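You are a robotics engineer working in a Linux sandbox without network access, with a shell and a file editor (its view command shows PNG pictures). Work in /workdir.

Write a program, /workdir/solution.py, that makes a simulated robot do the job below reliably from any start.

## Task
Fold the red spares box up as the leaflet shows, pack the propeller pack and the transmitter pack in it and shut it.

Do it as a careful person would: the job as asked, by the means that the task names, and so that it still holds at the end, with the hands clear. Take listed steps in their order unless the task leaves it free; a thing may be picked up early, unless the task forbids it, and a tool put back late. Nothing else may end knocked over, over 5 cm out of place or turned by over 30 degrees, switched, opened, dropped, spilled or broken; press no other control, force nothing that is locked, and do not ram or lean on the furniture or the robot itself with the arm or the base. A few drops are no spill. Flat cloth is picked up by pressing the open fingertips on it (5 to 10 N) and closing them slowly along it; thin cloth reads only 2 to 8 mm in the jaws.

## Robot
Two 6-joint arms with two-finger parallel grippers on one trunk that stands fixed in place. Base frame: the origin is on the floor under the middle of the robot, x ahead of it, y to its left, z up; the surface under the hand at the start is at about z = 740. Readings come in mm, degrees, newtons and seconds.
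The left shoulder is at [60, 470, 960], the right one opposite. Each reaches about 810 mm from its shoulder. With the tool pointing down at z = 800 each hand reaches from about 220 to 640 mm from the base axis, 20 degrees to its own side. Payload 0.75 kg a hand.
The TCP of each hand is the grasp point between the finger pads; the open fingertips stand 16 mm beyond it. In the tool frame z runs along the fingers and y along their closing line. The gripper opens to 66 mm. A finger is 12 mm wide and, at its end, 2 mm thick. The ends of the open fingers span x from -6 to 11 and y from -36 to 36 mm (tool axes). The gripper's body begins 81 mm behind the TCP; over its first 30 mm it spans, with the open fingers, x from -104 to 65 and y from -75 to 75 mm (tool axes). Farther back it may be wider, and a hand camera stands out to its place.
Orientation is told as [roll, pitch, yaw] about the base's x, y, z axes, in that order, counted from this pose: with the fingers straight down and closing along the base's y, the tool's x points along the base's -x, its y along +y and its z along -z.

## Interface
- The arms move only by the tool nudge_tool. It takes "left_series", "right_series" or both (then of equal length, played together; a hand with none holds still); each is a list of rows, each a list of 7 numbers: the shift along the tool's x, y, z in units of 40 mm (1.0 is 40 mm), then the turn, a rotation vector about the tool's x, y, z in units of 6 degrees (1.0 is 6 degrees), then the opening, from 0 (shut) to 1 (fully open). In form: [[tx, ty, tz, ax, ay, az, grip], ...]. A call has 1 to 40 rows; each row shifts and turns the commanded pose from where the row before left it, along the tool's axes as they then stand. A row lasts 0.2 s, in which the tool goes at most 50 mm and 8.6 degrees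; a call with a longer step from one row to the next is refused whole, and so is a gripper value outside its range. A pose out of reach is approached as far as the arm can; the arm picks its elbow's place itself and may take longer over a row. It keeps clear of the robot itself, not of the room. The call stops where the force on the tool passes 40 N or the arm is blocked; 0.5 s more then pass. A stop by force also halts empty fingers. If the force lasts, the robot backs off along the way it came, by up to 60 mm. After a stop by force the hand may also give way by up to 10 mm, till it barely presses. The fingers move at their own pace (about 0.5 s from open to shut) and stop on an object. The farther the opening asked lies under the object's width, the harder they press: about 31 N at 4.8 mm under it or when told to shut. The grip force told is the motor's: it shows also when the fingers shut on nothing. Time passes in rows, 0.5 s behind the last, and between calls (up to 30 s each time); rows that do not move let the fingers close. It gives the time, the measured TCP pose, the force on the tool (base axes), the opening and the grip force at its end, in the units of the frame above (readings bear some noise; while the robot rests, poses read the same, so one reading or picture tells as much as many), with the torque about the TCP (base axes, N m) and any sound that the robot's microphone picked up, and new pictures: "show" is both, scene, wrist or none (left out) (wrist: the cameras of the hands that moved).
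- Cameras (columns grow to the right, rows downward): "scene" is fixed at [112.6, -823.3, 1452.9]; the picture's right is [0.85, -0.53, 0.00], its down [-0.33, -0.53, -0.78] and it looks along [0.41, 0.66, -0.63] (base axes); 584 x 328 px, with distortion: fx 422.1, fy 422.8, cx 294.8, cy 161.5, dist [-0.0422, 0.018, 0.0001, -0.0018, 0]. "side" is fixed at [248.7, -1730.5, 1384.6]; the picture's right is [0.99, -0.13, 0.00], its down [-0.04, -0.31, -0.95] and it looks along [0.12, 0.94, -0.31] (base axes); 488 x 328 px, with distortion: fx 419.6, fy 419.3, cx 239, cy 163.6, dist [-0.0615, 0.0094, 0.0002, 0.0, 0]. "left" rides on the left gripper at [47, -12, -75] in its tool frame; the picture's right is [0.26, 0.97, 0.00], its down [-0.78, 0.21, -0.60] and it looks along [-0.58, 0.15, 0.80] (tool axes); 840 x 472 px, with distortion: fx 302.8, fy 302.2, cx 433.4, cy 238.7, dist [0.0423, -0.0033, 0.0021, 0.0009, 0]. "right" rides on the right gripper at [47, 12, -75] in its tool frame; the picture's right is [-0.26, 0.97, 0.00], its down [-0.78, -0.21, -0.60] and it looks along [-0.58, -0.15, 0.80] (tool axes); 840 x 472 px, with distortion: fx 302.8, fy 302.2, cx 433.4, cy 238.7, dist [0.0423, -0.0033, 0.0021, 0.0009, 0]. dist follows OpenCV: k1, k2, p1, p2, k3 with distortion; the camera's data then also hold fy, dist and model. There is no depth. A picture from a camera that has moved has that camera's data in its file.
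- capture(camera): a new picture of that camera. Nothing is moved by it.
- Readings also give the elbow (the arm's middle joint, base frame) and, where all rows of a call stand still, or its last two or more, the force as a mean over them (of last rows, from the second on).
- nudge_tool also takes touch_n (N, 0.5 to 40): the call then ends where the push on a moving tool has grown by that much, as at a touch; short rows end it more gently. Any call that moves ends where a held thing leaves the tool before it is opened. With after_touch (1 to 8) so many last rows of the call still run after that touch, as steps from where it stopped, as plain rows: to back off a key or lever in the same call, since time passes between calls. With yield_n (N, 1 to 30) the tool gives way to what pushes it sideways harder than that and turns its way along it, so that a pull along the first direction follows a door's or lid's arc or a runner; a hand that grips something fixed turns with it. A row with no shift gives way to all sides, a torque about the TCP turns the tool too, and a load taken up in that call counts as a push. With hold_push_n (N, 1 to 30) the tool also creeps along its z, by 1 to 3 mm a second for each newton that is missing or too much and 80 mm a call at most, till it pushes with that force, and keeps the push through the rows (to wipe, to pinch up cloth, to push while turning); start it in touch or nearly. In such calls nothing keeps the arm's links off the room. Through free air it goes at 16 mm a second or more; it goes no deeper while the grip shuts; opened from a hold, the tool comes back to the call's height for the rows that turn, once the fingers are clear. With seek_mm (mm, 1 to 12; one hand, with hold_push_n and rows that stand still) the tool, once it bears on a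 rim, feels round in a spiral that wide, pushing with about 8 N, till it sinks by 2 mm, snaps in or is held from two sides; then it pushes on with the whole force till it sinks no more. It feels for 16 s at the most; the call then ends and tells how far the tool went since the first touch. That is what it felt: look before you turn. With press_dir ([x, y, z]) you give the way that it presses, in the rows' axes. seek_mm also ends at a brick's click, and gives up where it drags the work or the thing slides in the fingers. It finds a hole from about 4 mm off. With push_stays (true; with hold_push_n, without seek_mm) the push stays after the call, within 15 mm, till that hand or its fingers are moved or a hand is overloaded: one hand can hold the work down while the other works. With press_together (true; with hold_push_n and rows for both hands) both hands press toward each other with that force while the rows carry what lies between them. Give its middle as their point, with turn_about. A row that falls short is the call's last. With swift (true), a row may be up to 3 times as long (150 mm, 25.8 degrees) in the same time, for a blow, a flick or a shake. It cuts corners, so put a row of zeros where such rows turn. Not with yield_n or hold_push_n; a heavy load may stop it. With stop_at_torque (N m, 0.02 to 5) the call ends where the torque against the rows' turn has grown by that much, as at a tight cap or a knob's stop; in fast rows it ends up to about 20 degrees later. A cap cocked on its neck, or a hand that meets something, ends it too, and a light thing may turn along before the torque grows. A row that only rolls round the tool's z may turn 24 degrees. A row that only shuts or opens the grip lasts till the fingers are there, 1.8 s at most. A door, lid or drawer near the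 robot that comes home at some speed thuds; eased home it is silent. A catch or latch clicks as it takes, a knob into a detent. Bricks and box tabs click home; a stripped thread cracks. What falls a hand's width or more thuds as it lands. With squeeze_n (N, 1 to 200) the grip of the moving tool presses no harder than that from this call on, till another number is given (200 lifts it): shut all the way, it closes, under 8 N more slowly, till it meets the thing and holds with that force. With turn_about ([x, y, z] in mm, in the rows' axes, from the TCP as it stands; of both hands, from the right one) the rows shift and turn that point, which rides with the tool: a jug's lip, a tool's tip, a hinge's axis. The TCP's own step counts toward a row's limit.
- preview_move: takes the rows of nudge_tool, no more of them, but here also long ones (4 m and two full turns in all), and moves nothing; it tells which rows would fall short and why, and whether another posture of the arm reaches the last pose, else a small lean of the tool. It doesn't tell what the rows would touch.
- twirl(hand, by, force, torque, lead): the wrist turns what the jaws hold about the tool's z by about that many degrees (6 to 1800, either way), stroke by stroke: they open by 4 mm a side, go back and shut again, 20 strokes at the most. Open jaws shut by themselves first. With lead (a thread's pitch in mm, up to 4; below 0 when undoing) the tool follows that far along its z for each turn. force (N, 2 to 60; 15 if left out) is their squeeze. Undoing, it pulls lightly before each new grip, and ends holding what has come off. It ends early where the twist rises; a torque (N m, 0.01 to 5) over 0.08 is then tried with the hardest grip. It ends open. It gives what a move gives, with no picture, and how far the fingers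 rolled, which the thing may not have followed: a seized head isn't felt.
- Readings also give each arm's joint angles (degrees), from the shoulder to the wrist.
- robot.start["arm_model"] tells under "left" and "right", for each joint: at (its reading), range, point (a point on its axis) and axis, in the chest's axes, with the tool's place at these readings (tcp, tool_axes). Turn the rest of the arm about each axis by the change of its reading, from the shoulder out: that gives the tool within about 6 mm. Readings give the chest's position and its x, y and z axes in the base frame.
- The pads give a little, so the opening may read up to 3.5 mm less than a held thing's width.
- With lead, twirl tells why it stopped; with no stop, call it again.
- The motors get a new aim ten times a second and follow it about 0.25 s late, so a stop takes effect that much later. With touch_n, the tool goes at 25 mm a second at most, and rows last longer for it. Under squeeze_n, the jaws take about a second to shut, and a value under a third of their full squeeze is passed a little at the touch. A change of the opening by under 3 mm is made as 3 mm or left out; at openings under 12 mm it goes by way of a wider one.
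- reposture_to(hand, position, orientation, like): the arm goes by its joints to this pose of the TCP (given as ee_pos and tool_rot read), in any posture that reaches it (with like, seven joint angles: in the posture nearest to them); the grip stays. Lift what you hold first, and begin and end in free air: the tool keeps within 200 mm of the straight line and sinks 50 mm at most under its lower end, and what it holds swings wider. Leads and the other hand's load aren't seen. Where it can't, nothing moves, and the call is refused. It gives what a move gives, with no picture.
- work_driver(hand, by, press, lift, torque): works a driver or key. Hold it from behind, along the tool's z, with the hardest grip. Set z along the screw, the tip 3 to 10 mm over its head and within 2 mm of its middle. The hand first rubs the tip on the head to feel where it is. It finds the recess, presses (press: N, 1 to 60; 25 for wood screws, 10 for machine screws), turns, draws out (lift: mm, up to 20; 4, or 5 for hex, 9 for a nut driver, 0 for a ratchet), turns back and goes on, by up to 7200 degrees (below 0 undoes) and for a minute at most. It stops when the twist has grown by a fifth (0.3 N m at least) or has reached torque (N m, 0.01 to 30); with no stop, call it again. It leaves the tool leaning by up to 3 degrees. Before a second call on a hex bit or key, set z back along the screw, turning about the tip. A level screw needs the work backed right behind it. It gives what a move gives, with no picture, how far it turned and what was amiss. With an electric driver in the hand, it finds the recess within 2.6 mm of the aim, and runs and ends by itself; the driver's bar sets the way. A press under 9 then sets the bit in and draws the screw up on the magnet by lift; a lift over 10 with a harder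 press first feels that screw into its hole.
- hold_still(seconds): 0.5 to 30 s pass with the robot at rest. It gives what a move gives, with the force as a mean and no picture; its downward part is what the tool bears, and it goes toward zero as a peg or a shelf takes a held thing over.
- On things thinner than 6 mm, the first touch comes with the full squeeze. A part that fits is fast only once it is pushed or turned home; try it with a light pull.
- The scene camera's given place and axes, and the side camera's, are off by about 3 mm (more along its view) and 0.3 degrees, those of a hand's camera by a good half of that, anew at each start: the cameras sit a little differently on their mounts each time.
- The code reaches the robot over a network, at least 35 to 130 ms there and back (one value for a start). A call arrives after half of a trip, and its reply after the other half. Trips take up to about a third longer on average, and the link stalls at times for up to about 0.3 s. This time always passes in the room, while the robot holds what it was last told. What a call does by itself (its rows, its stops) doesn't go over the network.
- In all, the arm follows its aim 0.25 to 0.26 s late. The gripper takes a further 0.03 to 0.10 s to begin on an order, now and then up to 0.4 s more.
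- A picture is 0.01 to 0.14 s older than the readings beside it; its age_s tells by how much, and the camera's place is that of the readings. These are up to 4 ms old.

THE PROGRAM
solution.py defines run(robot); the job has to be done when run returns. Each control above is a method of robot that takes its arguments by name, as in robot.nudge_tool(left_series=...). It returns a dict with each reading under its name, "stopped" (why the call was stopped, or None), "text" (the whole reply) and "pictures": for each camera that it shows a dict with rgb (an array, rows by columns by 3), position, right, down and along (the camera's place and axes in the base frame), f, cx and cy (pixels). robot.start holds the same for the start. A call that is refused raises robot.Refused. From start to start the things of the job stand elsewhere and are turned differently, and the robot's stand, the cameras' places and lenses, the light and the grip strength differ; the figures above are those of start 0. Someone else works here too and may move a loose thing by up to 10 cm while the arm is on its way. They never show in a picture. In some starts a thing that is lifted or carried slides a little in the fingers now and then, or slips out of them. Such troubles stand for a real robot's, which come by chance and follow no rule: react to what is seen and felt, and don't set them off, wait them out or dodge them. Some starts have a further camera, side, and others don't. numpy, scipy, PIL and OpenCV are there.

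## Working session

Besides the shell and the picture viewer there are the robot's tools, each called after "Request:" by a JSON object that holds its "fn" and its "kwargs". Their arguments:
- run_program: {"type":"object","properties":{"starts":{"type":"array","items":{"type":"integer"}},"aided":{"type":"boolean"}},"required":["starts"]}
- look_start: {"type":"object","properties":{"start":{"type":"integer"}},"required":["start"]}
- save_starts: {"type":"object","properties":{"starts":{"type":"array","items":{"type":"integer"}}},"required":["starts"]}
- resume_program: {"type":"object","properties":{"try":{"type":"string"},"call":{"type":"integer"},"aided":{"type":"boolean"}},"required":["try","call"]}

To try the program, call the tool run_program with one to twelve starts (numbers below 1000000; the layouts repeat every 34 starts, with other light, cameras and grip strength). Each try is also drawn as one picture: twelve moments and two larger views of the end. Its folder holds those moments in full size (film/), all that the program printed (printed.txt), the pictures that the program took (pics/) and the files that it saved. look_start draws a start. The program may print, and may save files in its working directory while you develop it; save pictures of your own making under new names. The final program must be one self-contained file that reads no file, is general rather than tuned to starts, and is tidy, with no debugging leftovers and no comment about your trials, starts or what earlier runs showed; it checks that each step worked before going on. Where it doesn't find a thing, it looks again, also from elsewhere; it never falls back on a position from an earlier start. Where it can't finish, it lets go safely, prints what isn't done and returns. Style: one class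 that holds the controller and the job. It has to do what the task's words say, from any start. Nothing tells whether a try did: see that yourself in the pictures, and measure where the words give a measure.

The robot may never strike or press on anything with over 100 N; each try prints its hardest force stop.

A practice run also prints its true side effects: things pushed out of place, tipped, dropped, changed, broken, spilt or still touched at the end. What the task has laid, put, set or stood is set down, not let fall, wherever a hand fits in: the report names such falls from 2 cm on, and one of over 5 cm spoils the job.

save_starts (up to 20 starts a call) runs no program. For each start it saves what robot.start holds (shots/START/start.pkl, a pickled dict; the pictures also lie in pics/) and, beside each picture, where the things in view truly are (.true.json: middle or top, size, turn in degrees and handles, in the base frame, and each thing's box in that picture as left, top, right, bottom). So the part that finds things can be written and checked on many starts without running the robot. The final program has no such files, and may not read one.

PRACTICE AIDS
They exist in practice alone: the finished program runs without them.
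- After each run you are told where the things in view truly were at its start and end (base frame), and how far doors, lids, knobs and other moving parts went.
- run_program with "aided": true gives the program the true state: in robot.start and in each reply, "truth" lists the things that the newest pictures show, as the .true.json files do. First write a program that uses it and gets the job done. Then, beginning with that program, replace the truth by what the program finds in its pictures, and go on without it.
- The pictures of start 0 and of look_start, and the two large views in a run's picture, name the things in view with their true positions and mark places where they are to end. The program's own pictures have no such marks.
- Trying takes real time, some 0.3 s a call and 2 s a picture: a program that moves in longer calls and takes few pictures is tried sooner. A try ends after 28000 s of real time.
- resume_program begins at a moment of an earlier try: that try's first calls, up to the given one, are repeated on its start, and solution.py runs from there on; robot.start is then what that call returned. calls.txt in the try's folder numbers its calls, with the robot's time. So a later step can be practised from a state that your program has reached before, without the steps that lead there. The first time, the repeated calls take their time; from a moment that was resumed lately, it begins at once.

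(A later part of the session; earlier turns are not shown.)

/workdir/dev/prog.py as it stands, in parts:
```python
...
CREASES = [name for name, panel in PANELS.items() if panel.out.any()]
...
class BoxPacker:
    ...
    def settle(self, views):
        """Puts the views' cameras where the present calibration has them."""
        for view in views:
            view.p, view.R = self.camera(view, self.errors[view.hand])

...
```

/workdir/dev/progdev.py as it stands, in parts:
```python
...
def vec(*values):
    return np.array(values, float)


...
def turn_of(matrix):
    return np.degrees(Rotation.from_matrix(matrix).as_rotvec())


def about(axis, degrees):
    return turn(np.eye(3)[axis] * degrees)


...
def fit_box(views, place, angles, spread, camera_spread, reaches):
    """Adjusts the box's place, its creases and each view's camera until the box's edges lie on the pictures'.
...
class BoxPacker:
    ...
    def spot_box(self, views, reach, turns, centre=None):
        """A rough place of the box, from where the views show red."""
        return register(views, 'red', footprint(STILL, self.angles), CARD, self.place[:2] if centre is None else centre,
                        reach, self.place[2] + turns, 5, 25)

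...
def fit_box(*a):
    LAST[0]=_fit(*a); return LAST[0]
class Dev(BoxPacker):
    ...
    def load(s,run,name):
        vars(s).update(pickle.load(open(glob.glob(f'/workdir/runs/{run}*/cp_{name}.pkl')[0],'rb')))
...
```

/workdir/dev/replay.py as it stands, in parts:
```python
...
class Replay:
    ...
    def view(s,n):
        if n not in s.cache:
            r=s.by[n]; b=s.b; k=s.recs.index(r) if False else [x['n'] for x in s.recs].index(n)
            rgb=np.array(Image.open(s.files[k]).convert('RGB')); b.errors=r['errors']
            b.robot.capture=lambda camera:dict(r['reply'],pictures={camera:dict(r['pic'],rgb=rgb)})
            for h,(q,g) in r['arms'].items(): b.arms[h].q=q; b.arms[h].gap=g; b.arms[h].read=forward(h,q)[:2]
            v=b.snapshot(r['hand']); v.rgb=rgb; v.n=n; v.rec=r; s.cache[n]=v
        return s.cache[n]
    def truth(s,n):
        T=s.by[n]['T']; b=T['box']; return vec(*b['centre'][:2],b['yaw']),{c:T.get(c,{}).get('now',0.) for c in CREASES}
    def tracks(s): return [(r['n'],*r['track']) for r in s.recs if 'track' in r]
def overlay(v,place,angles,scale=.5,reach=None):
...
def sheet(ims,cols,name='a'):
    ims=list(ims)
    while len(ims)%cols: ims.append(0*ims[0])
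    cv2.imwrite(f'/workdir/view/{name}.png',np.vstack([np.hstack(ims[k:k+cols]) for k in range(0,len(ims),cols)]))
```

```bash
cd /workdir; for d in runs/059*; do echo $d; grep -E " l0 |SETB|Error|STOP|reach" $d/o.txt | cut -c1-200; done
```

```text
runs/059_start0
 fs l0 S14 F14 |64/8 a0 F8,17 |64/9 a5 F12,11 |63/9 a6 F13,15 |63/12 a8 F14,19 |62/13 a20 F16,19 |55/8 a36 F13,19 rest 12 moved [-13.  -2.  -1.]
   ! STOP 213 stopped in row 2 (right hand): the force on the tool passed its limit at 40 N (the readings are from after the ['series', 'tryit', 'probe', 'go', 'move']
   ! STOP 233 stopped in row 2 (right hand): the force on the tool passed its limit at 44 N (the readings are from after the ['series', 'tryit', 'probe', 'go', 'move']
 ns l0 S24 F18 |62/9 a22 F0,18 |62/8 a27 F5,19 |61/9 a29 F4,23 |56/12 a30 F5,25 |54/8 a42 F7,26 |54/7 a36 F17,32 rest 23 moved [10.  1.  0.]
 nw l0 S14 F16 |64/8 a0 F-2,13 |64/9 a6 F5,19 |64/9 a7 F4,21 |64/12 a9 F3,25 |62/12 a22 F7,27 |43/0 a11 F5,24 rest 11 moved [ 1. -1.  0.]
 fwi l0 S14 F16 |65/9 a0 F6,14 |65/7 a6 F13,10 |65/9 a8 F12,14 |65/12 a10 F14,18 |64/12 a24 F15,18 |44/0 a13 F8,18 rest 13 moved [ -5.  -1. 358.]
   ! STOP 325 stopped in row 1 (right hand): the force on the tool passed its limit at 47 N (the readings are from after the ['series', 'tryit', 'probe', 'go', 'move']
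 flap l0 S19 F18 |64/10 a17 F-2,16 |62/7 a23 F3,18 |62/8 a25 F3,22 |57/17 a27 F4,29 |50/11 a40 F10,29 |46/0 a60 F13,30 rest 30 moved [0. 5. 0.]
   ! STOP 374 stopped in row 8 (left hand): the force on the tool passed its limit at 40 N (the readings are from after the  ['series', 'tryit', 'probe', 'go', 'move']
   ! STOP 392 stopped in row 7 (left hand): the force on the tool passed its limit at 40 N (the readings are from after the  ['series', 'tryit', 'probe', 'go', 'move']
   ! 410 left hand out of reach row 7 (row 7: joint 2 at its end (1 is at the shoulder); short by 3.0 mm and 2.0 degrees)
   ! STOP 410 stopped in row 7 (left hand): the force on the tool passed its limit at 40 N (the readings are from after the  ['series', 'tryit', 'probe', 'go', 'move']
runs/059_start11
 fs l0 S14 F15 |66/9 a0 F-2,14 |66/9 a5 F12,11 |65/8 a7 F13,15 |65/13 a8 F15,19 |64/13 a21 F15,21 |57/8 a38 F9,15 rest 15 moved [-18.   1.  -1.]
 ns l0 S14 F16 |64/9 a0 F-2,14 |64/8 a5 F5,17 |64/8 a6 F3,23 |64/13 a8 F5,23 |63/11 a20 F8,28 |60/12 a39 F14,31 rest 14 moved [1. 0. 0.]
SETBACK 416 the box does not follow the hands
runs/059_start19
 fs l0 S14 F15 |66/9 a0 F5,14 |65/8 a5 F12,10 |65/8 a7 F11,15 |65/15 a8 F12,19 |64/12 a20 F13,19 |51/0 a8 F10,18 rest 8 moved [-15.  -4. 360.]
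   ! STOP 193 stopped in row 2 (right hand): the force on the tool passed its limit at 41 N (the readings are from after the ['series', 'tryit', 'probe', 'go', 'move']
   ! STOP 213 stopped in row 2 (right hand): the force on the tool passed its limit at 44 N (the readings are from after the ['series', 'tryit', 'probe', 'go', 'move']
 ns l0 S24 F15 |63/8 a22 F4,15 |59/9 a27 F3,19 |59/8 a29 F4,23 |54/3 a30 F5,30 |52/0 a42 F9,27 rest 21 moved [8. 1. 1.]
   ! STOP 260 stopped in row 2 (right hand): the force on the tool passed its limit at 47 N (the readings are from after the ['series', 'tryit', 'probe', 'go', 'move']
 nw l0 S19 F20 |66/10 a17 F2,15 |65/9 a24 F5,19 |65/9 a25 F5,26 |60/12 a27 F6,24 |50/11 a40 F12,28 |46/4 a60 F16,28 rest 27 moved [8. 2. 1.]
 fwi l0 S14 F16 |65/9 a1 F4,16 |65/9 a7 F12,12 |65/8 a9 F13,15 |65/15 a10 F14,20 |64/14 a25 F12,21 |46/0 a16 F8,16 rest 16 moved [-5. -1. -2.]
 flap l0 S14 F19 |64/8 a1 F-1,15 |64/8 a7 F5,20 |64/10 a9 F4,25 |64/15 a10 F5,26 |58/12 a24 F5,24 |50/10 a41 F14,30 rest 15 moved [0. 8. 1.]
   ! STOP 352 stopped in row 9 (left hand): the force on the tool passed its limit at 40 N (the readings are from after the  ['series', 'tryit', 'probe', 'go', 'move']
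   ! STOP 370 stopped in row 6 (left hand): the force on the tool passed its limit at 40 N (the readings are from after the  ['series', 'tryit', 'probe', 'go', 'move']
   ! STOP 388 stopped in row 6 (left hand): the force on the tool passed its limit at 40 N (the readings are from after the  ['series', 'tryit', 'probe', 'go', 'move']
runs/059_start20
   ! 79 left hand out of reach row 3 (row 3: the arm would meet the robot's body; short by 3.0 mm and 0.0 degrees)
 fs l0 S14 F17 |66/8 a0 F14,16 |66/8 a5 F13,12 |66/8 a7 F16,15 |65/12 a8 F16,19 |64/13 a21 F14,21 |50/0 a13 F10,16 rest 13 moved [-14.  -3. 359.]
   ! STOP 186 stopped in row 2 (right hand): the force on the tool passed its limit at 45 N (the readings are from after the ['series', 'tryit', 'probe', 'go', 'move']
   ! STOP 205 stopped in row 1 (right hand): the force on the tool passed its limit at 45 N (the readings are from after the ['series', 'tryit', 'probe', 'go', 'move']
 ns l0 S24 F15 |59/7 a24 F2,12 |52/2 a29 F5,19 |52/2 a30 F4,23 |52/2 a32 F4,26 |51/0 a43 F6,28 rest 23 moved [3. 0. 0.]
   ! STOP 251 stopped in row 1 (right hand): the force on the tool passed its limit at 47 N (the readings are from after the ['series', 'tryit', 'probe', 'go', 'move']
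   ! STOP 271 stopped in row 2 (right hand): the force on the tool passed its limit at 47 N (the readings are from after the ['series', 'tryit', 'probe', 'go', 'move']
   ! STOP 290 stopped in row 2 (right hand): the force on the tool passed its limit at 47 N (the readings are from after the ['series', 'tryit', 'probe', 'go', 'move']
 fwi l0 S14 F17 |66/8 a1 F12,17 |65/9 a7 F12,12 |65/8 a8 F15,15 |65/11 a10 F15,20 |64/12 a25 F14,20 |46/0 a18 F9,15 rest 18 moved [ -7.   0. 357.]
   ! STOP 342 stopped in row 2 (right hand): the force on the tool passed its limit at 46 N (the readings are from after the ['series', 'tryit', 'probe', 'go', 'move']
 flap l0 S19 F17 |64/8 a18 F-2,17 |63/9 a24 F4,20 |63/9 a25 F2,22 |56/12 a28 F7,26 |48/11 a40 F9,27 |42/0 a25 F12,28 rest 25 moved [2. 7. 0.]
   ! STOP 392 stopped in row 2 (left hand): the force on the tool passed its limit at 45 N (the readings are from after the  ['series', 'tryit', 'probe', 'go', 'move']
   ! STOP 410 stopped in row 7 (left hand): the force on the tool passed its limit at 40 N (the readings are from after the  ['series', 'tryit', 'probe', 'go', 'move']
   ! 428 left hand out of reach row 7 (row 7: joint 2 at its end (1 is at the shoulder); short by 4.0 mm and 3.0 degrees)
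   ! STOP 429 stopped in row 2 (left hand): the force on the tool passed its limit at 45 N (the readings are from after the  ['series', 'tryit', 'probe', 'go', 'move']
runs/059_start3
 fs l0 S14 F15 |66/8 a0 F-1,16 |66/8 a6 F14,11 |66/9 a7 F8,16 |65/13 a8 F12,19 |64/12 a21 F14,20 |51/0 a13 F10,19 rest 13 moved [-12.   1.  -1.]
   ! STOP 200 stopped in row 2 (right hand): the force on the tool passed its limit at 45 N (the readings are from after the ['series', 'tryit', 'probe', 'go', 'move']
 ns l0 S19 F17 |66/8 a14 F-0,14 |65/8 a20 F5,19 |65/8 a21 F6,22 |65/16 a22 F4,27 |54/12 a34 F10,28 |52/0 a51 F15,30 rest 24 moved [9. 0. 0.]
   ! STOP 247 stopped in row 2 (right hand): the force on the tool passed its limit at 47 N (the readings are from after the ['series', 'tryit', 'probe', 'go', 'move']
   ! STOP 266 stopped in row 2 (right hand): the force on the tool passed its limit at 44 N (the readings are from after the ['series', 'tryit', 'probe', 'go', 'move']
 nw l0 S24 F18 |56/7 a30 F-1,12 |50/7 a39 F4,18 |47/7 a45 F4,22 |47/6 a47 F2,26 |44/0 a60 F7,28 rest 30 moved [-2. -1.  0.]
 fwi l0 S14 F16 |66/8 a1 F1,14 |65/8 a7 F7,11 |65/8 a8 F9,15 |65/13 a10 F11,18 |64/13 a25 F13,18 |43/0 a16 F4,18 rest 16 moved [-5.  1. -2.]
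   ! STOP 328 stopped in row 2 (right hand): the force on the tool passed its limit at 42 N (the readings are from after the ['series', 'tryit', 'probe', 'go', 'move']
 flap l0 S19 F14 |64/8 a19 F1,11 |62/8 a26 F5,17 |62/8 a27 F3,20 |55/12 a29 F6,27 |46/12 a41 F11,30 |41/0 a22 F13,29 rest 22 moved [ 1. 11.  0.]
   ! 376 left hand out of reach row 9 (row 9: joint 2 at its end (1 is at the shoulder); short by 4.0 mm and 3.0 degrees)
   ! STOP 376 stopped in row 9 (left hand): the force on the tool passed its limit at 40 N (the readings are from after the  ['series', 'tryit', 'probe', 'go', 'move']
   ! 394 left hand out of reach row 8 (row 8: joint 2 at its end (1 is at the shoulder); short by 4.0 mm and 3.0 degrees)
   ! STOP 394 stopped in row 9 (left hand): the force on the tool passed its limit at 40 N (the readings are from after the  ['series', 'tryit', 'probe', 'go', 'move']
   ! 412 left hand out of reach row 7 (row 7: joint 2 at its end (1 is at the shoulder); short by 3.0 mm and 2.0 degrees)
 iw l0 S24 F15 |62/8 a19 F2,13 |62/8 a24 F2,17 |62/9 a25 F4,20 |54/14 a27 F0,28 |53/10 a36 F9,29 |50/1 a53 F17,31 rest 25 moved [-2.  1.  1.]
runs/059_start32
 fs l0 S14 F17 |66/9 a0 F-1,18 |65/8 a5 F11,12 |65/8 a7 F11,16 |65/13 a8 F11,20 |64/11 a21 F14,19 |60/10 a41 F12,20 rest 15 moved [-8.  0.  0.]
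 ns l0 S14 F17 |66/10 a0 F-1,15 |65/8 a6 F7,19 |65/8 a7 F5,23 |65/13 a8 F5,25 |64/11 a20 F7,27 |62/12 a40 F13,31 rest 15 moved [3. 0. 0.]
   ! STOP 229 stopped in row 2 (right hand): the force on the tool passed its limit at 43 N (the readings are from after the ['series', 'tryit', 'probe', 'go', 'move']
   ! STOP 247 stopped in row 6 (right hand): the force on the tool passed its limit at 44 N (the readings are from after the ['series', 'tryit', 'probe', 'go', 'move']
   ! STOP 265 stopped in row 2 (right hand): the force on the tool passed its limit at 48 N (the readings are from after the ['series', 'tryit', 'probe', 'go', 'move']
 fwi l0 S14 F18 |66/9 a1 F6,18 |65/8 a7 F14,12 |65/8 a9 F12,17 |65/13 a11 F14,22 |64/12 a26 F16,20 |58/10 a50 F14,19 rest 21 moved [-4.  0. -1.]
   ! STOP 317 stopped in row 2 (right hand): the force on the tool passed its limit at 45 N (the readings are from after the ['series', 'tryit', 'probe', 'go', 'move']
 flap l0 S19 F14 |61/8 a20 F-2,17 |57/8 a26 F5,19 |57/8 a27 F2,25 |50/15 a29 F7,28 |48/9 a42 F8,28 |45/0 a63 F11,29 rest 30 moved [0. 2. 0.]
   ! STOP 368 stopped in row 2 (left hand): the force on the tool passed its limit at 44 N (the readings are from after the  ['series', 'tryit', 'probe', 'go', 'move']
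   ! STOP 387 stopped in row 7 (left hand): the force on the tool passed its limit at 40 N (the readings are from after the  ['series', 'tryit', 'probe', 'go', 'move']
   ! 405 left hand out of reach row 7 (row 7: joint 2 at its end (1 is at the shoulder); short by 4.0 mm and 2.0 degrees)
   ! STOP 406 stopped in row 2 (left hand): the force on the tool passed its limit at 44 N (the readings are from after the  ['series', 'tryit', 'probe', 'go', 'move']
runs/059_start5
 fs l0 S14 F17 |66/10 a0 F11,18 |66/9 a5 F15,11 |66/9 a7 F14,16 |65/13 a8 F15,20 |64/13 a21 F15,20 |50/0 a17 F11,16 rest 14 moved [-17.  -2.   0.]
   ! STOP 185 stopped in row 1 (right hand): the force on the tool passed its limit at 40 N (the readings are from after the ['series', 'tryit', 'probe', 'go', 'move']
 ns l0 S19 F13 |65/8 a14 F-2,17 |64/9 a20 F3,18 |64/9 a21 F3,22 |63/15 a22 F4,26 |52/1 a33 F9,27 rest 15 moved [7. 0. 0.]
   ! STOP 231 stopped in row 2 (right hand): the force on the tool passed its limit at 45 N (the readings are from after the ['series', 'tryit', 'probe', 'go', 'move']
 nw l0 S19 F17 |63/9 a19 F5,14 |62/10 a26 F5,18 |62/10 a27 F5,22 |58/15 a29 F6,26 |51/11 a43 F11,29 |43/0 a60 F19,32 rest 29 moved [6. 2. 1.]
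 fwi l0 S14 F16 |66/9 a0 F1,15 |65/9 a6 F13,11 |65/8 a8 F13,17 |65/13 a10 F12,21 |64/13 a25 F16,18 |44/0 a17 F9,20 rest 17 moved [ -4.   0. 358.]
   ! STOP 310 stopped in row 2 (right hand): the force on the tool passed its limit at 50 N (the readings are from after the ['series', 'tryit', 'probe', 'go', 'move']
   ! STOP 329 stopped in row 2 (right hand): the force on the tool passed its limit at 46 N (the readings are from after the ['series', 'tryit', 'probe', 'go', 'move']
 flap l0 S24 F16 |54/5 a42 F-3,12 |46/3 a53 F3,20 |46/2 a54 F4,23 |46/3 a55 F2,25 |45/0 a66 F6,28 rest 33 moved [ 0. -1.  0.]
   ! STOP 377 stopped in row 9 (left hand): the force on the tool passed its limit at 40 N (the readings are from after the  ['series', 'tryit', 'probe', 'go', 'move']
   ! STOP 396 stopped in row 8 (left hand): the force on the tool passed its limit at 40 N (the readings are from after the  ['series', 'tryit', 'probe', 'go', 'move']
   ! 414 left hand out of reach row 8 (row 8: joint 2 at its end (1 is at the shoulder); short by 4.0 mm and 3.0 degrees)
 iw l0 S24 F13 |60/10 a15 F2,14 |56/10 a19 F8,20 |56/10 a19 F5,23 |51/6 a21 F7,27 |50/4 a27 F10,28 |49/0 a45 F20,31 rest 19 moved [-2. -4.  0.]
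```

```bash
cd /workdir && cat runs/059_start11/o.txt | cut -c1-150 | head -60
```

```text
 learn 6 l False [0. 0. 0. 0. 0. 0. 0. 0. 0.] e[1.7 3.3 0.3]
 learn 4 l False [0. 0. 0. 0. 0. 0. 0. 0. 0.] e[1.7 3.3 0.3]
 pack 14 prop NOT FOUND 
 pack 14 tran NOT FOUND 
 pack 38 tran [451.  77.  54.] [  1. -29.   3.]
 pack 42 tran [441.  79.  50.] [ -9. -27.  -1.]
 pack 48 prop NOT FOUND 
 pack 54 prop [325. 185. 116.] [ -7. -19.  -1.]
 pack 58 prop [335. 173. 118.] [  3. -31.   1.]
 pack 62 prop [334. 172. 117.] [  2. -32.   0.]
 pack 76 prop [387. 293.   2.] [ 14. -25.   2.]
 pack 80 tran [441.  79.  50.] [ -9. -27.  -1.]
 pack 94 tran [523. 293. 179.] [  8. -24.  -1.]
 see 98 r  133/138 [ 413.9 -118.6  207.7] e[-41.1  48.4   6.7] 
 see 112 r  136/143 [ 371.1 -100.5  193.6] e[-42.9  43.5   6.6] 
 see 126 r  136/144 [ 343.5 -103.6  189.9] e[-42.5  40.4   6.9] 
 see 140 r  133/149 [ 321.8 -105.6  187.9] e[-42.2  38.4   6.9] 
 see 154 r  131/149 [ 303.4 -107.2  186.1] e[-42.6  35.8   6.1] 
 see 168 r  134/144 [ 288.9 -108.9  184.8] e[-43.1  34.1   6.8] 
 see 175 r  140/148 [382.1 -76.6 183.5] e[-45.9  44.4   6.5] 
== cal at call 211 t=None cpu=24
 see 215 r  140/148 [370.7 -67.3 185.4] e[-57.3  53.7   8.4] 
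 see 229 r  140/147 [358.3 -69.1 184. ] e[-56.7  52.9   9. ] 
 see 236 r  140/148 [381.5 -81.  184. ] e[-54.5  56.    9. ] 
 see 240 r  255/280 [381.3 -80.9 183.9] e[-54.7  56.1   8.9] 
 fs l0 S14 F15 |66/9 a0 F-2,14 |66/9 a5 F12,11 |65/8 a7 F13,15 |65/13 a8 F15,19 |64/13 a21 F15,21 |57/8 a38 F9,15 rest 15 moved [-18.   1.  -1.]
 see 257 r  139/162 [363.3 -83.3 182.4] e[-54.7  52.7   8.4] 
 see 264 r  136/157 [440.  -77.8 180.9] e[-54.   64.2   8.9] 
 see 268 r  294/323 [439.8 -78.  180.9] e[-54.2  64.    8.9] 
   ! 280 Fr [-13.8  -6.   30.7] ['tryit', 'probe', 'go']
 ns l0 S14 F16 |64/9 a0 F-2,14 |64/8 a5 F5,17 |64/8 a6 F3,23 |64/13 a8 F5,23 |63/11 a20 F8,28 |60/12 a39 F14,31 rest 14 moved [1. 0. 0.]
 see 285 r  156/167 [440.3 -77.9 180.9] e[-54.7  64.1   8.9] 
 see 292 r  135/149 [432.4  50.1 191.9] e[-74.6  65.1   8.9] 
 see 306 r  141/154 [407.   45.7 188.7] e[-73.   61.7   8.7] 
 see 320 r  138/154 [386.2  42.  186.9] e[-73.8  59.    8.9] 
 see 334 r  135/154 [370.7  39.8 185.4] e[-73.3  55.8   8.4] 
 see 348 r  136/151 [358.3  36.9 184.2] e[-72.7  53.9   8.2] 
 see 355 r  144/154 [430.1  52.8 186. ] e[-73.9  64.8   9. ] 
 see 369 r  133/149 [416.5  50.5 184.6] e[-74.5  62.5   8.6] 
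 see 376 r  143/156 [433.6  51.7 186.5] e[-74.4  65.7   8.5] 
 see 390 r  136/150 [418.3  51.  185. ] e[-74.7  63.    8. ] 
 see 397 r  147/160 [433.8  52.9 186.5] e[-74.2  65.9   8.5] 
 see 411 r  134/148 [418.3  47.8 184.7] e[-73.7  63.8   8.7] 
SETBACK 416 the box does not follow the hands
```

View /workdir/runs/059_start11/film.png

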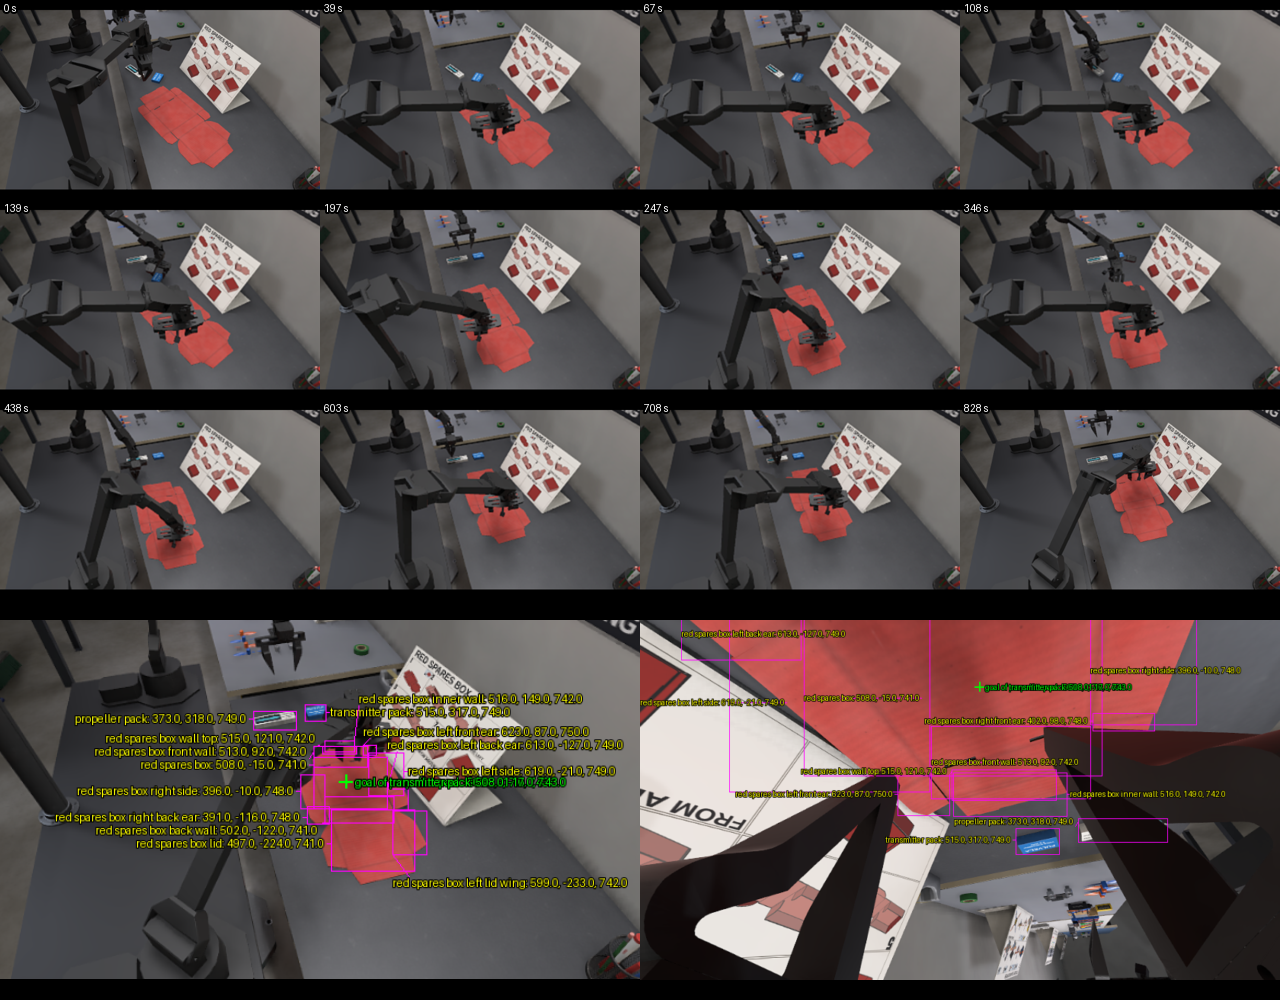

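```bash
cd /workdir && cat dev/replay.py | head -70; python3 - <<'EOF'
import pickle,numpy as np
np.set_printoptions(suppress=True,precision=1,linewidth=200)
V=pickle.load(open('runs/059_start11/views.pkl','rb'))
for v in V[:45]:
    b=v['T'].get('box',{})
    print(v['n'],v['hand'][0],v['errors']['left'][:6],v['errors']['right'][:6],v['place'],b.get('centre'),b.get('yaw'))
EOF
```

```text
"""offline replay of saved views: from replay import *; R=Replay('052')"""
import sys,glob,pickle,importlib,copy
sys.path.insert(0,'/workdir/dev')
from progdev import *
from PIL import Image
class Fake:
    Refused=KeyError
    def __init__(s,start): s.start=start
class Replay:
    def __init__(s,run,cls=BoxPacker):
        s.dir=sorted(glob.glob(f'/workdir/runs/{run}*'))[0]; s.recs=pickle.load(open(s.dir+'/views.pkl','rb')); s.by={r['n']:r for r in s.recs}
        s.files=sorted(glob.glob(s.dir+'/pics/*.png')); s.files=[f for f in s.files if not f.split('/')[-1].startswith('000_')][-len(s.recs):]
        s.b=cls(Fake(pickle.load(open('/workdir/shots/0/start.pkl','rb')))); s.cache={}
    def view(s,n):
        if n not in s.cache:
            r=s.by[n]; b=s.b; k=s.recs.index(r) if False else [x['n'] for x in s.recs].index(n)
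            rgb=np.array(Image.open(s.files[k]).convert('RGB')); b.errors=r['errors']
            b.robot.capture=lambda camera:dict(r['reply'],pictures={camera:dict(r['pic'],rgb=rgb)})
            for h,(q,g) in r['arms'].items(): b.arms[h].q=q; b.arms[h].gap=g; b.arms[h].read=forward(h,q)[:2]
            v=b.snapshot(r['hand']); v.rgb=rgb; v.n=n; v.rec=r; s.cache[n]=v
        return s.cache[n]
    def truth(s,n):
        T=s.by[n]['T']; b=T['box']; return vec(*b['centre'][:2],b['yaw']),{c:T.get(c,{}).get('now',0.) for c in CREASES}
    def tracks(s): return [(r['n'],*r['track']) for r in s.recs if 'track' in r]
def overlay(v,place,angles,scale=.5,reach=None):
    pic=v.rec['pic']; K=np.array([[v.focal[0],0,v.centre[0]],[0,v.focal[1],v.centre[1]],[0,0,1]])
    im=cv2.undistort(v.rgb[...,::-1].copy(),K,np.array(pic['dist'],float)); im[v.clear==0]//=2
    fr=panel_frames(place,angles); P=edge_points(fr); px,d=pixels_of(v,P); vis=draw_box(v,fr,px)[1]>d-6
    for p in px[vis&(d>40)]: cv2.circle(im,tuple(np.int32(np.clip(p,-99,9999))),1,(255,255,0),-1)
    if reach:
        ids,nm,tg,good=match_edges(v,fr,reach)
        for i,t,g in zip(ids,tg,good): cv2.line(im,tuple(np.int32(px[i])),tuple(np.int32(t)),(0,255,0) if g else (0,255,255),2)
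    cv2.putText(im,str(v.n),(5,460),0,1,(255,255,255),2)
    return cv2.resize(im,None,fx=scale,fy=scale,interpolation=cv2.INTER_AREA)
def sheet(ims,cols,name='a'):
    ims=list(ims)
    while len(ims)%cols: ims.append(0*ims[0])
    cv2.imwrite(f'/workdir/view/{name}.png',np.vstack([np.hstack(ims[k:k+cols]) for k in range(0,len(ims),cols)]))
4 l [0. 0. 0. 0. 0. 0.] [0. 0. 0. 0. 0. 0.] [380.   0. 180.] [455.0, -167.0, 741.0] -159.0
6 l [0. 0. 0. 0. 0. 0.] [0. 0. 0. 0. 0. 0.] [380.   0. 180.] [455.0, -167.0, 741.0] -159.0
8 l [0. 0. 0. 0. 0. 0.] [0. 0. 0. 0. 0. 0.] [380.   0. 180.] [455.0, -167.0, 741.0] -159.0
10 r [0. 0. 0. 0. 0. 0.] [0. 0. 0. 0. 0. 0.] [380.   0. 180.] [455.0, -167.0, 741.0] -159.0
12 r [0. 0. 0. 0. 0. 0.] [0. 0. 0. 0. 0. 0.] [380.   0. 180.] [455.0, -167.0, 741.0] -159.0
14 r [0. 0. 0. 0. 0. 0.] [0. 0. 0. 0. 0. 0.] [380.   0. 180.] [455.0, -167.0, 741.0] -159.0
18 l [-0.2  1.4 -1.7  0.1 -1.3  1.5] [ 5.2  0.2  0.   0.5 -1.1  0.1] [ 428.7 -126.8  206.6] [455.0, -167.0, 741.0] -159.0
20 l [ 4.4  1.7 -2.7 -4.   2.5  8. ] [ 7.4  0.6 -0.4  0.6 -1.1  0.1] [ 431.7 -184.8  203.5] [455.0, -167.0, 741.0] -159.0
22 l [ 3.4  2.6 -4.4 -3.5  3.2  6.6] [ 7.3  0.7 -0.5  0.6 -1.1  0.1] [ 436.8 -181.9  203. ] [455.0, -167.0, 741.0] -159.0
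26 r [ 3.   3.8 -6.4 -3.8  4.2  4.9] [ 7.1  1.4 -1.3  0.8 -1.2  0.1] [ 426.1 -191.7  200.6] [455.0, -167.0, 741.0] -159.0
28 r [ 3.4  3.9 -6.5 -3.8  4.2  4.9] [ 7.   0.5 -0.2  0.9 -1.   0.4] [ 419.2 -118.   208.2] [455.0, -167.0, 741.0] -159.0
30 r [ 3.8  4.  -6.7 -3.9  4.3  5.1] [ 6.9 -0.3  0.8  0.8 -1.1  0.5] [ 415.8 -118.2  208. ] [455.0, -167.0, 741.0] -159.0
34 l [ 3.9  4.  -6.7 -3.9  4.3  5.1] [ 6.8 -0.7  1.   0.8 -1.1  0.6] [ 414.7 -118.8  207.8] [455.0, -167.0, 741.0] -159.0
36 l [ 3.9  4.  -6.7 -3.9  4.3  5.1] [ 6.8 -0.7  1.   0.8 -1.1  0.6] [ 414.7 -118.8  207.8] [455.0, -167.0, 741.0] -159.0
38 l [ 3.9  4.  -6.7 -3.9  4.3  5.1] [ 6.8 -0.7  1.   0.8 -1.1  0.6] [ 414.7 -118.8  207.8] [455.0, -167.0, 741.0] -159.0
40 l [ 3.9  4.  -6.7 -3.9  4.3  5.1] [ 6.8 -0.7  1.   0.8 -1.1  0.6] [ 414.7 -118.8  207.8] [455.0, -167.0, 741.0] -159.0
42 l [ 3.9  4.  -6.7 -3.9  4.3  5.1] [ 6.8 -0.7  1.   0.8 -1.1  0.6] [ 414.7 -118.8  207.8] [455.0, -167.0, 741.0] -159.0
44 l [ 3.9  4.  -6.7 -3.9  4.3  5.1] [ 6.8 -0.7  1.   0.8 -1.1  0.6] [ 414.7 -118.8  207.8] [455.0, -167.0, 741.0] -159.0
46 l [ 3.9  4.  -6.7 -3.9  4.3  5.1] [ 6.8 -0.7  1.   0.8 -1.1  0.6] [ 414.7 -118.8  207.8] [455.0, -167.0, 741.0] -159.0
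48 l [ 3.9  4.  -6.7 -3.9  4.3  5.1] [ 6.8 -0.7  1.   0.8 -1.1  0.6] [ 414.7 -118.8  207.8] [455.0, -167.0, 741.0] -159.0
50 l [ 3.9  4.  -6.7 -3.9  4.3  5.1] [ 6.8 -0.7  1.   0.8 -1.1  0.6] [ 414.7 -118.8  207.8] [455.0, -167.0, 741.0] -159.0
52 l [ 3.9  4.  -6.7 -3.9  4.3  5.1] [ 6.8 -0.7  1.   0.8 -1.1  0.6] [ 414.7 -118.8  207.8] [455.0, -167.0, 741.0] -159.0
54 l [ 3.9  4.  -6.7 -3.9  4.3  5.1] [ 6.8 -0.7  1.   0.8 -1.1  0.6] [ 414.7 -118.8  207.8] [455.0, -167.0, 741.0] -159.0
56 l [ 3.9  4.  -6.7 -3.9  4.3  5.1] [ 6.8 -0.7  1.   0.8 -1.1  0.6] [ 414.7 -118.8  207.8] [455.0, -167.0, 741.0] -159.0
58 l [ 3.9  4.  -6.7 -3.9  4.3  5.1] [ 6.8 -0.7  1.   0.8 -1.1  0.6] [ 414.7 -118.8  207.8] [455.0, -167.0, 741.0] -159.0
60 l [ 3.9  4.  -6.7 -3.9  4.3  5.1] [ 6.8 -0.7  1.   0.8 -1.1  0.6] [ 414.7 -118.8  207.8] [455.0, -167.0, 741.0] -159.0
62 l [ 3.9  4.  -6.7 -3.9  4.3  5.1] [ 6.8 -0.7  1.   0.8 -1.1  0.6] [ 414.7 -118.8  207.8] [455.0, -167.0, 741.0] -159.0
74 l [ 3.9  4.  -6.7 -3.9  4.3  5.1] [ 6.8 -0.7  1.   0.8 -1.1  0.6] [ 414.7 -118.8  207.8] [455.0, -167.0, 741.0] -159.0
76 l [ 3.9  4.  -6.7 -3.9  4.3  5.1] [ 6.8 -0.7  1.   0.8 -1.1  0.6] [ 414.7 -118.8  207.8] [455.0, -167.0, 741.0] -159.0
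78 l [ 3.9  4.  -6.7 -3.9  4.3  5.1] [ 6.8 -0.7  1.   0.8 -1.1  0.6] [ 414.7 -118.8  207.8] [455.0, -167.0, 741.0] -159.0
80 l [ 3.9  4.  -6.7 -3.9  4.3  5.1] [ 6.8 -0.7  1.   0.8 -1.1  0.6] [ 414.7 -118.8  207.8] [455.0, -167.0, 741.0] -159.0
92 l [ 3.9  4.  -6.7 -3.9  4.3  5.1] [ 6.8 -0.7  1.   0.8 -1.1  0.6] [ 414.7 -118.8  207.8] [455.0, -167.0, 741.0] -159.0
94 l [ 3.9  4.  -6.7 -3.9  4.3  5.1] [ 6.8 -0.7  1.   0.8 -1.1  0.6] [ 414.7 -118.8  207.8] [455.0, -167.0, 741.0] -159.0
98 r [ 3.9  4.  -6.7 -3.9  4.3  5.1] [ 6.8 -0.7  1.   0.8 -1.1  0.6] [ 414.7 -118.8  207.8] [455.0, -167.0, 741.0] -159.0
112 r [ 3.9  4.  -6.7 -3.9  4.3  5.1] [ 6.8 -0.7  1.   0.8 -1.1  0.6] [ 413.9 -118.6  180. ] [414.0, -144.0, 742.0] -173.0
126 r [ 3.9  4.  -6.7 -3.9  4.3  5.1] [ 6.8 -0.7  1.   0.8 -1.1  0.6] [ 371.1 -100.5  180. ] [386.0, -144.0, 742.0] -177.0
140 r [ 3.9  4.  -6.7 -3.9  4.3  5.1] [ 6.8 -0.7  1.   0.8 -1.1  0.6] [ 343.5 -103.6  180. ] [364.0, -144.0, 742.0] -179.0
154 r [ 3.9  4.  -6.7 -3.9  4.3  5.1] [ 6.8 -0.7  1.   0.8 -1.1  0.6] [ 321.8 -105.6  180. ] [346.0, -143.0, 742.0] 180.0
168 r [ 3.9  4.  -6.7 -3.9  4.3  5.1] [ 6.8 -0.7  1.   0.8 -1.1  0.6] [ 303.4 -107.2  180. ] [332.0, -143.0, 742.0] 178.0
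175 r [ 3.9  4.  -6.7 -3.9  4.3  5.1] [ 6.8 -0.7  1.   0.8 -1.1  0.6] [385.  -80.  184.8] [428.0, -121.0, 741.0] 177.0
179 l [ 3.9  4.  -6.7 -3.9  4.3  5.1] [ 6.8 -0.7  1.   0.8 -1.1  0.6] [382.1 -76.6 183.5] [428.0, -121.0, 741.0] 177.0
181 l [ 3.9  4.  -6.7 -3.9  4.3  5.1] [ 6.8 -0.7  1.   0.8 -1.1  0.6] [ 405.5 -145.8  176.3] [428.0, -121.0, 741.0] 177.0
183 l [ 3.7  4.1 -6.8 -3.7  4.3  4.8] [ 6.9 -0.6  1.   0.8 -1.1  0.6] [ 406.7 -145.3  176.4] [428.0, -121.0, 741.0] 177.0
185 l [ 3.6  4.3 -7.1 -3.7  4.5  4.3] [ 7.  -0.6  1.   0.9 -1.2  0.6] [ 393.8 -149.9  175.3] [428.0, -121.0, 741.0] 177.0
187 l [ 2.8  3.9 -5.9 -3.4  4.   3. ] [ 7.5 -0.6  1.   0.9 -1.2  0.8] [ 407.5 -141.   175.7] [428.0, -121.0, 741.0] 177.0
```

```bash
cd /workdir && cat > /tmp/r5.py <<'EOF'
import sys; sys.path.insert(0,'/workdir/dev')
from replay import *
R=Replay('059_start11'); ims=[]
for n in 4,6,8,18,20,22:
    v=R.view(n); R.b.errors={h:np.zeros(12) for h in HANDS}; R.b.settle([v]); p,a=R.truth(n)
    ims.append(overlay(v,p,dict.fromkeys(CREASES,0.),.6))
sheet(ims,2)
EOF
python3 /tmp/r5.py
```

```text
(no output)
```

View /workdir/view/a.png

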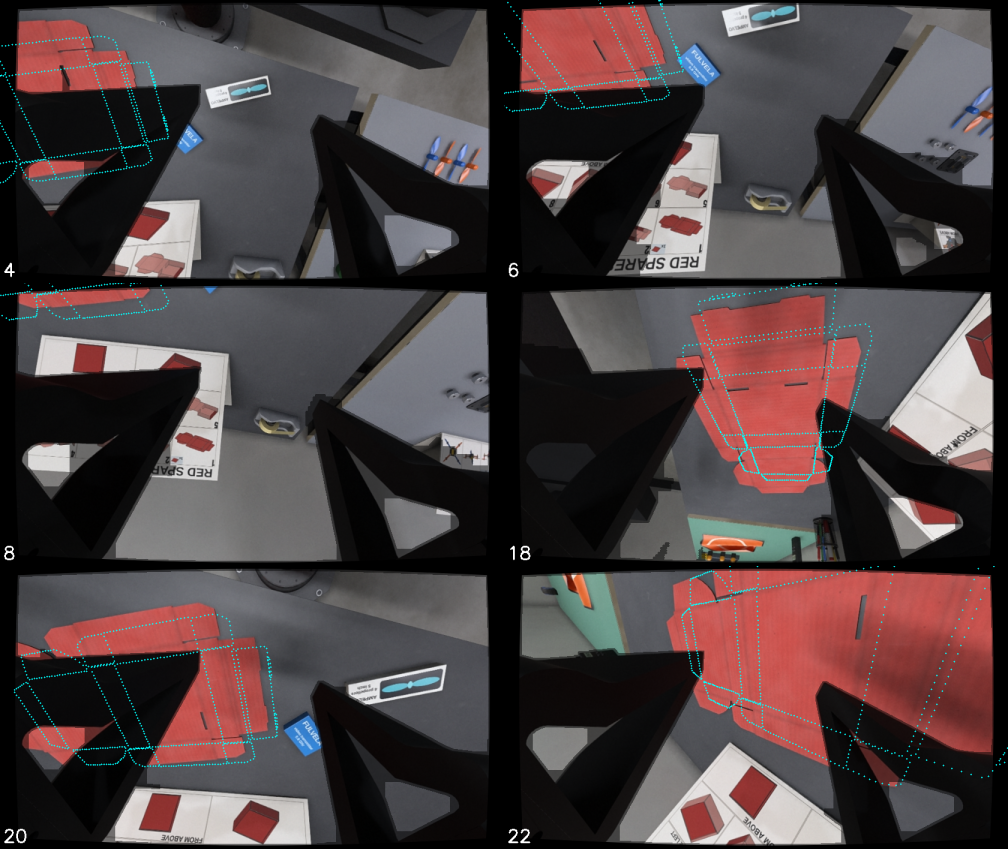

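```bash
cd /workdir && cat > /tmp/r6.py <<'EOF'
import sys; sys.path.insert(0,'/workdir/dev')
from replay import *
import progdev
from multiprocessing import Pool
def one(run):
    R=Replay(run); b=R.b; out=[]; flat=dict.fromkeys(CREASES,0.)
    tracked={n for t in R.tracks() for n in t[1]}
    ns=[r['n'] for r in R.recs if r['n']<=30]
    cal=[int(l.split()[4]) for l in open(R.dir+'/o.txt') if l.startswith('== cal')][0]
    late=[r['n'] for r in R.recs if cal-45<r['n']<=cal]; late=[n for n in late if n>max([t for t in tracked if t<cal])]
    for n in ns+late:
        v=R.view(n); b.errors={h:np.zeros(12) for h in HANDS}; b.settle([v]); b.place=R.truth(n)[0]; b.angles=flat
        sc,place=b.spot_box([v],130,np.arange(-21,22,3)); p0,R0=v.p.copy(),v.R.copy()
        fit=progdev.fit_box([v],place,flat,np.zeros(3+len(CREASES)),(40,5),(28,20,12,6,4,4))
        C=np.linalg.inv(fit.certainty); sp,sr=np.sqrt(np.trace(C[:3,:3])),np.sqrt(np.trace(C[3:,3:]))
        Q=about(2,b.place[2]-place[2]); p=Q@(v.p-vec(*place[:2],0))+vec(*b.place[:2],0)
        out.append(f'{n}{v.hand[0]} sc{sc:.2f} {fit.agree.sum()}/{len(fit.agree)} {"" if fit.sound else "BAD"} s{sp:.1f},{sr:.2f} d{p-p0} {turn_of(Q@v.R@R0.T)}')
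    return run,out
with Pool(4) as P:
    for run,out in P.map(one,['059_start11','059_start20']):
        print(run); print('\n'.join(out))
EOF
nproc; python3 /tmp/r6.py
```

```text
2
059_start11
4l sc0.20 8/119 BAD s57.7,5.35 d[ -32.  -108.4   -2.2] [-0.4 -1.1 15.4]
6l sc0.23 6/84 BAD s56.0,6.58 d[-95.1 -67.5  -3.9] [0.7 0.4 2.1]
8l sc0.15 31/45  s50.1,4.48 d[ 71.  -67.2  -2.7] [ 0.   0.4 -2.5]
10r sc0.72 202/207  s4.4,0.52 d[-0.6 -0.3 -2.5] [ 0.7 -0.5 -0.7]
12r sc0.67 151/162  s6.1,0.72 d[-2.4 -2.4 -4.3] [ 1.  -0.8 -0.5]
14r sc0.52 125/126  s11.5,1.33 d[-0.8 -2.2 -1.3] [ 1.1 -0.4 -0.2]
18l sc0.52 79/185 BAD s5.0,1.17 d[-81.2  88.9 -84.8] [-5.4 -4.4  4.9]
20l sc0.44 185/185  s2.4,0.39 d[ 5.1 -0.5 -3.8] [ 4.1 -0.9  0.2]
22l sc0.48 113/129  s3.7,0.52 d[-2.4 -3.3 -6.2] [ 3.3  0.3 -1.5]
26r sc0.67 170/187  s2.1,0.34 d[-3.   0.5 -0.6] [ 0.8 -0.6 -1.2]
28r sc0.55 126/142  s3.7,0.59 d[-0.2 -0.4 -1.7] [ 0.6 -0.6 -0.9]
30r sc0.34 82/89  s8.7,1.72 d[-3.9 -0.8 -1.3] [ 0.2 -1.2 -2. ]
179l sc0.49 60/240 BAD s9.0,1.08 d[-73.4 125.2  -6.5] [-1.5  1.8 11.4]
181l sc0.52 185/205  s3.7,0.56 d[ 2.7  1.4 -6. ] [ 3.8 -1.3  0.3]
183l sc0.49 82/115  s9.9,1.51 d[-30.4  -2.3   6.5] [ 4.8 -1.3  1. ]
185l sc0.51 124/139  s2.2,0.36 d[ 2.4 -2.9 -0.6] [ 3.5 -0.6  0.5]
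187l sc0.55 121/127  s4.5,0.64 d[-1.3  1.5 -3.5] [ 3.4 -0.4 -0.5]
189l sc0.47 136/158  s2.6,0.45 d[-1.9 -3.  -8.2] [ 3.1 -0.2 -0.7]
191l sc0.35 99/104  s5.9,1.01 d[ 1.4  1.4 -6.6] [ 2.8 -1.5  0.5]
193l sc0.52 141/150  s3.4,0.59 d[ 6.3 -3.   3.1] [ 4.3 -0.   0.3]
197r sc0.63 171/173  s2.5,0.40 d[-1.   1.5 -0.3] [ 0.7 -0.3 -0.9]
199r sc0.58 129/145  s3.1,0.49 d[-0.2  0.8 -1.7] [ 0.4 -0.4 -0.7]
201r sc0.35 75/76  s18.6,2.82 d[ 2.6 -4.  -2.3] [ 0.3 -0.3 -1.1]
203r sc0.53 124/139  s2.7,0.45 d[-1.9 -2.4 -1.1] [ 0.7 -0.1 -0.7]
205r sc0.52 136/152  s2.7,0.50 d[-0.5 -0.   0.5] [ 0.4  0.  -1.3]
207r sc0.46 97/118  s2.7,0.50 d[ 3.6 -3.8 -1.1] [ 0.1  0.3 -1.2]
209r sc0.25 82/99  s7.0,1.63 d[ 1.5 -0.9 -1. ] [ 0.9 -0.4 -0.7]
211r sc0.49 113/128  s2.4,0.48 d[ 0.2  0.5 -1. ] [ 0.6 -0.2 -1. ]
059_start20
4l sc0.32 49/67  s37.5,5.39 d[ 10.7 -30.7 -38.9] [2.6 2.3 1.6]
6l sc0.20 63/80  s29.5,3.84 d[-9.8 -4.5  8.6] [-1.4 -0.   3.2]
8l sc0.13 0/10 BAD s69.3,8.66 d[-44.3 -25.1   0. ] [  0.  -0. -12.]
10r sc0.57 123/142  s7.8,0.97 d[-2.6  1.   4.5] [ 0.5  0.9 -0.5]
12r sc0.37 104/118  s22.5,2.97 d[-4.5  2.4  1.8] [ 0.4  0.8 -0.7]
14r sc0.13 5/23 BAD s55.4,7.03 d[-32.5  28.3   3.4] [ 0.2 -1.2 15.3]
18l sc0.45 114/128  s6.0,0.80 d[-1.8 -0.2  9.7] [-1.4  2.6  4.3]
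20l sc0.44 90/93  s8.2,1.35 d[0.9 2.9 3.8] [-1.5  1.9  3.5]
22l sc0.26 58/72  s12.1,2.15 d[-0.3 -2.  18.4] [-0.2  3.5  4.9]
26r sc0.47 139/166  s3.2,0.53 d[-0.2 -3.7  0.1] [ 0.8  1.5 -1.2]
28r sc0.49 112/117  s3.2,0.53 d[-0.5 -1.2  2. ] [ 0.   1.2 -1.1]
30r sc0.25 54/61  s26.5,4.61 d[-2.3  9.  -0.8] [ 0.   0.  -1.9]
106l sc0.53 123/123  s4.3,0.59 d[-0.3  0.7  1.7] [-2.3  2.6  4. ]
108l sc0.56 150/181  s2.6,0.41 d[2.9 0.7 4.9] [-1.4  2.5  4. ]
110l sc0.37 77/79  s14.7,2.16 d[-4.8 -4.2 17.2] [-0.5  3.4  5.6]
112l sc0.49 126/142  s2.3,0.37 d[ 0.6  3.5 -0.2] [-2.6  2.9  4. ]
114l sc0.45 116/121  s3.7,0.54 d[ 0.1 -0.2  3.7] [-2.1  3.1  4.7]
116l sc0.44 99/121  s2.1,0.37 d[6.  5.9 5.1] [-2.2  3.8  3.8]
118l sc0.34 101/107  s4.6,0.93 d[1.4 0.1 2.6] [-2.8  2.2  4.2]
120l sc0.55 127/130  s3.2,0.61 d[3.  0.  3.3] [-1.8  2.6  4.3]
124r sc0.57 165/168  s2.5,0.41 d[-0.1 -3.7  0.8] [ 0.9  1.3 -1. ]
126r sc0.58 131/147  s2.8,0.45 d[-0.4 -1.2  2.2] [ 0.2  1.3 -0.8]
128r sc0.36 76/77  s18.9,2.59 d[-4.2  6.3  6.7] [-0.3  0.6 -2. ]
130r sc0.52 135/148  s2.5,0.42 d[ 2.1 -6.4 -0.5] [ 0.7  1.3 -1. ]
132r sc0.51 141/156  s2.7,0.49 d[ 1.  -3.6  1.5] [ 1.   1.4 -1.2]
134r sc0.46 91/113  s2.9,0.53 d[ 6.1 -3.8  2.1] [ 0.6  1.6 -0.9]
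136r sc0.28 85/103  s7.2,1.69 d[-2.5 -3.8 -1.8] [ 0.6  0.4 -1.2]
138r sc0.51 119/133  s2.6,0.51 d[-0.4 -2.9  2.1] [ 0.4  1.3 -1.3]
```

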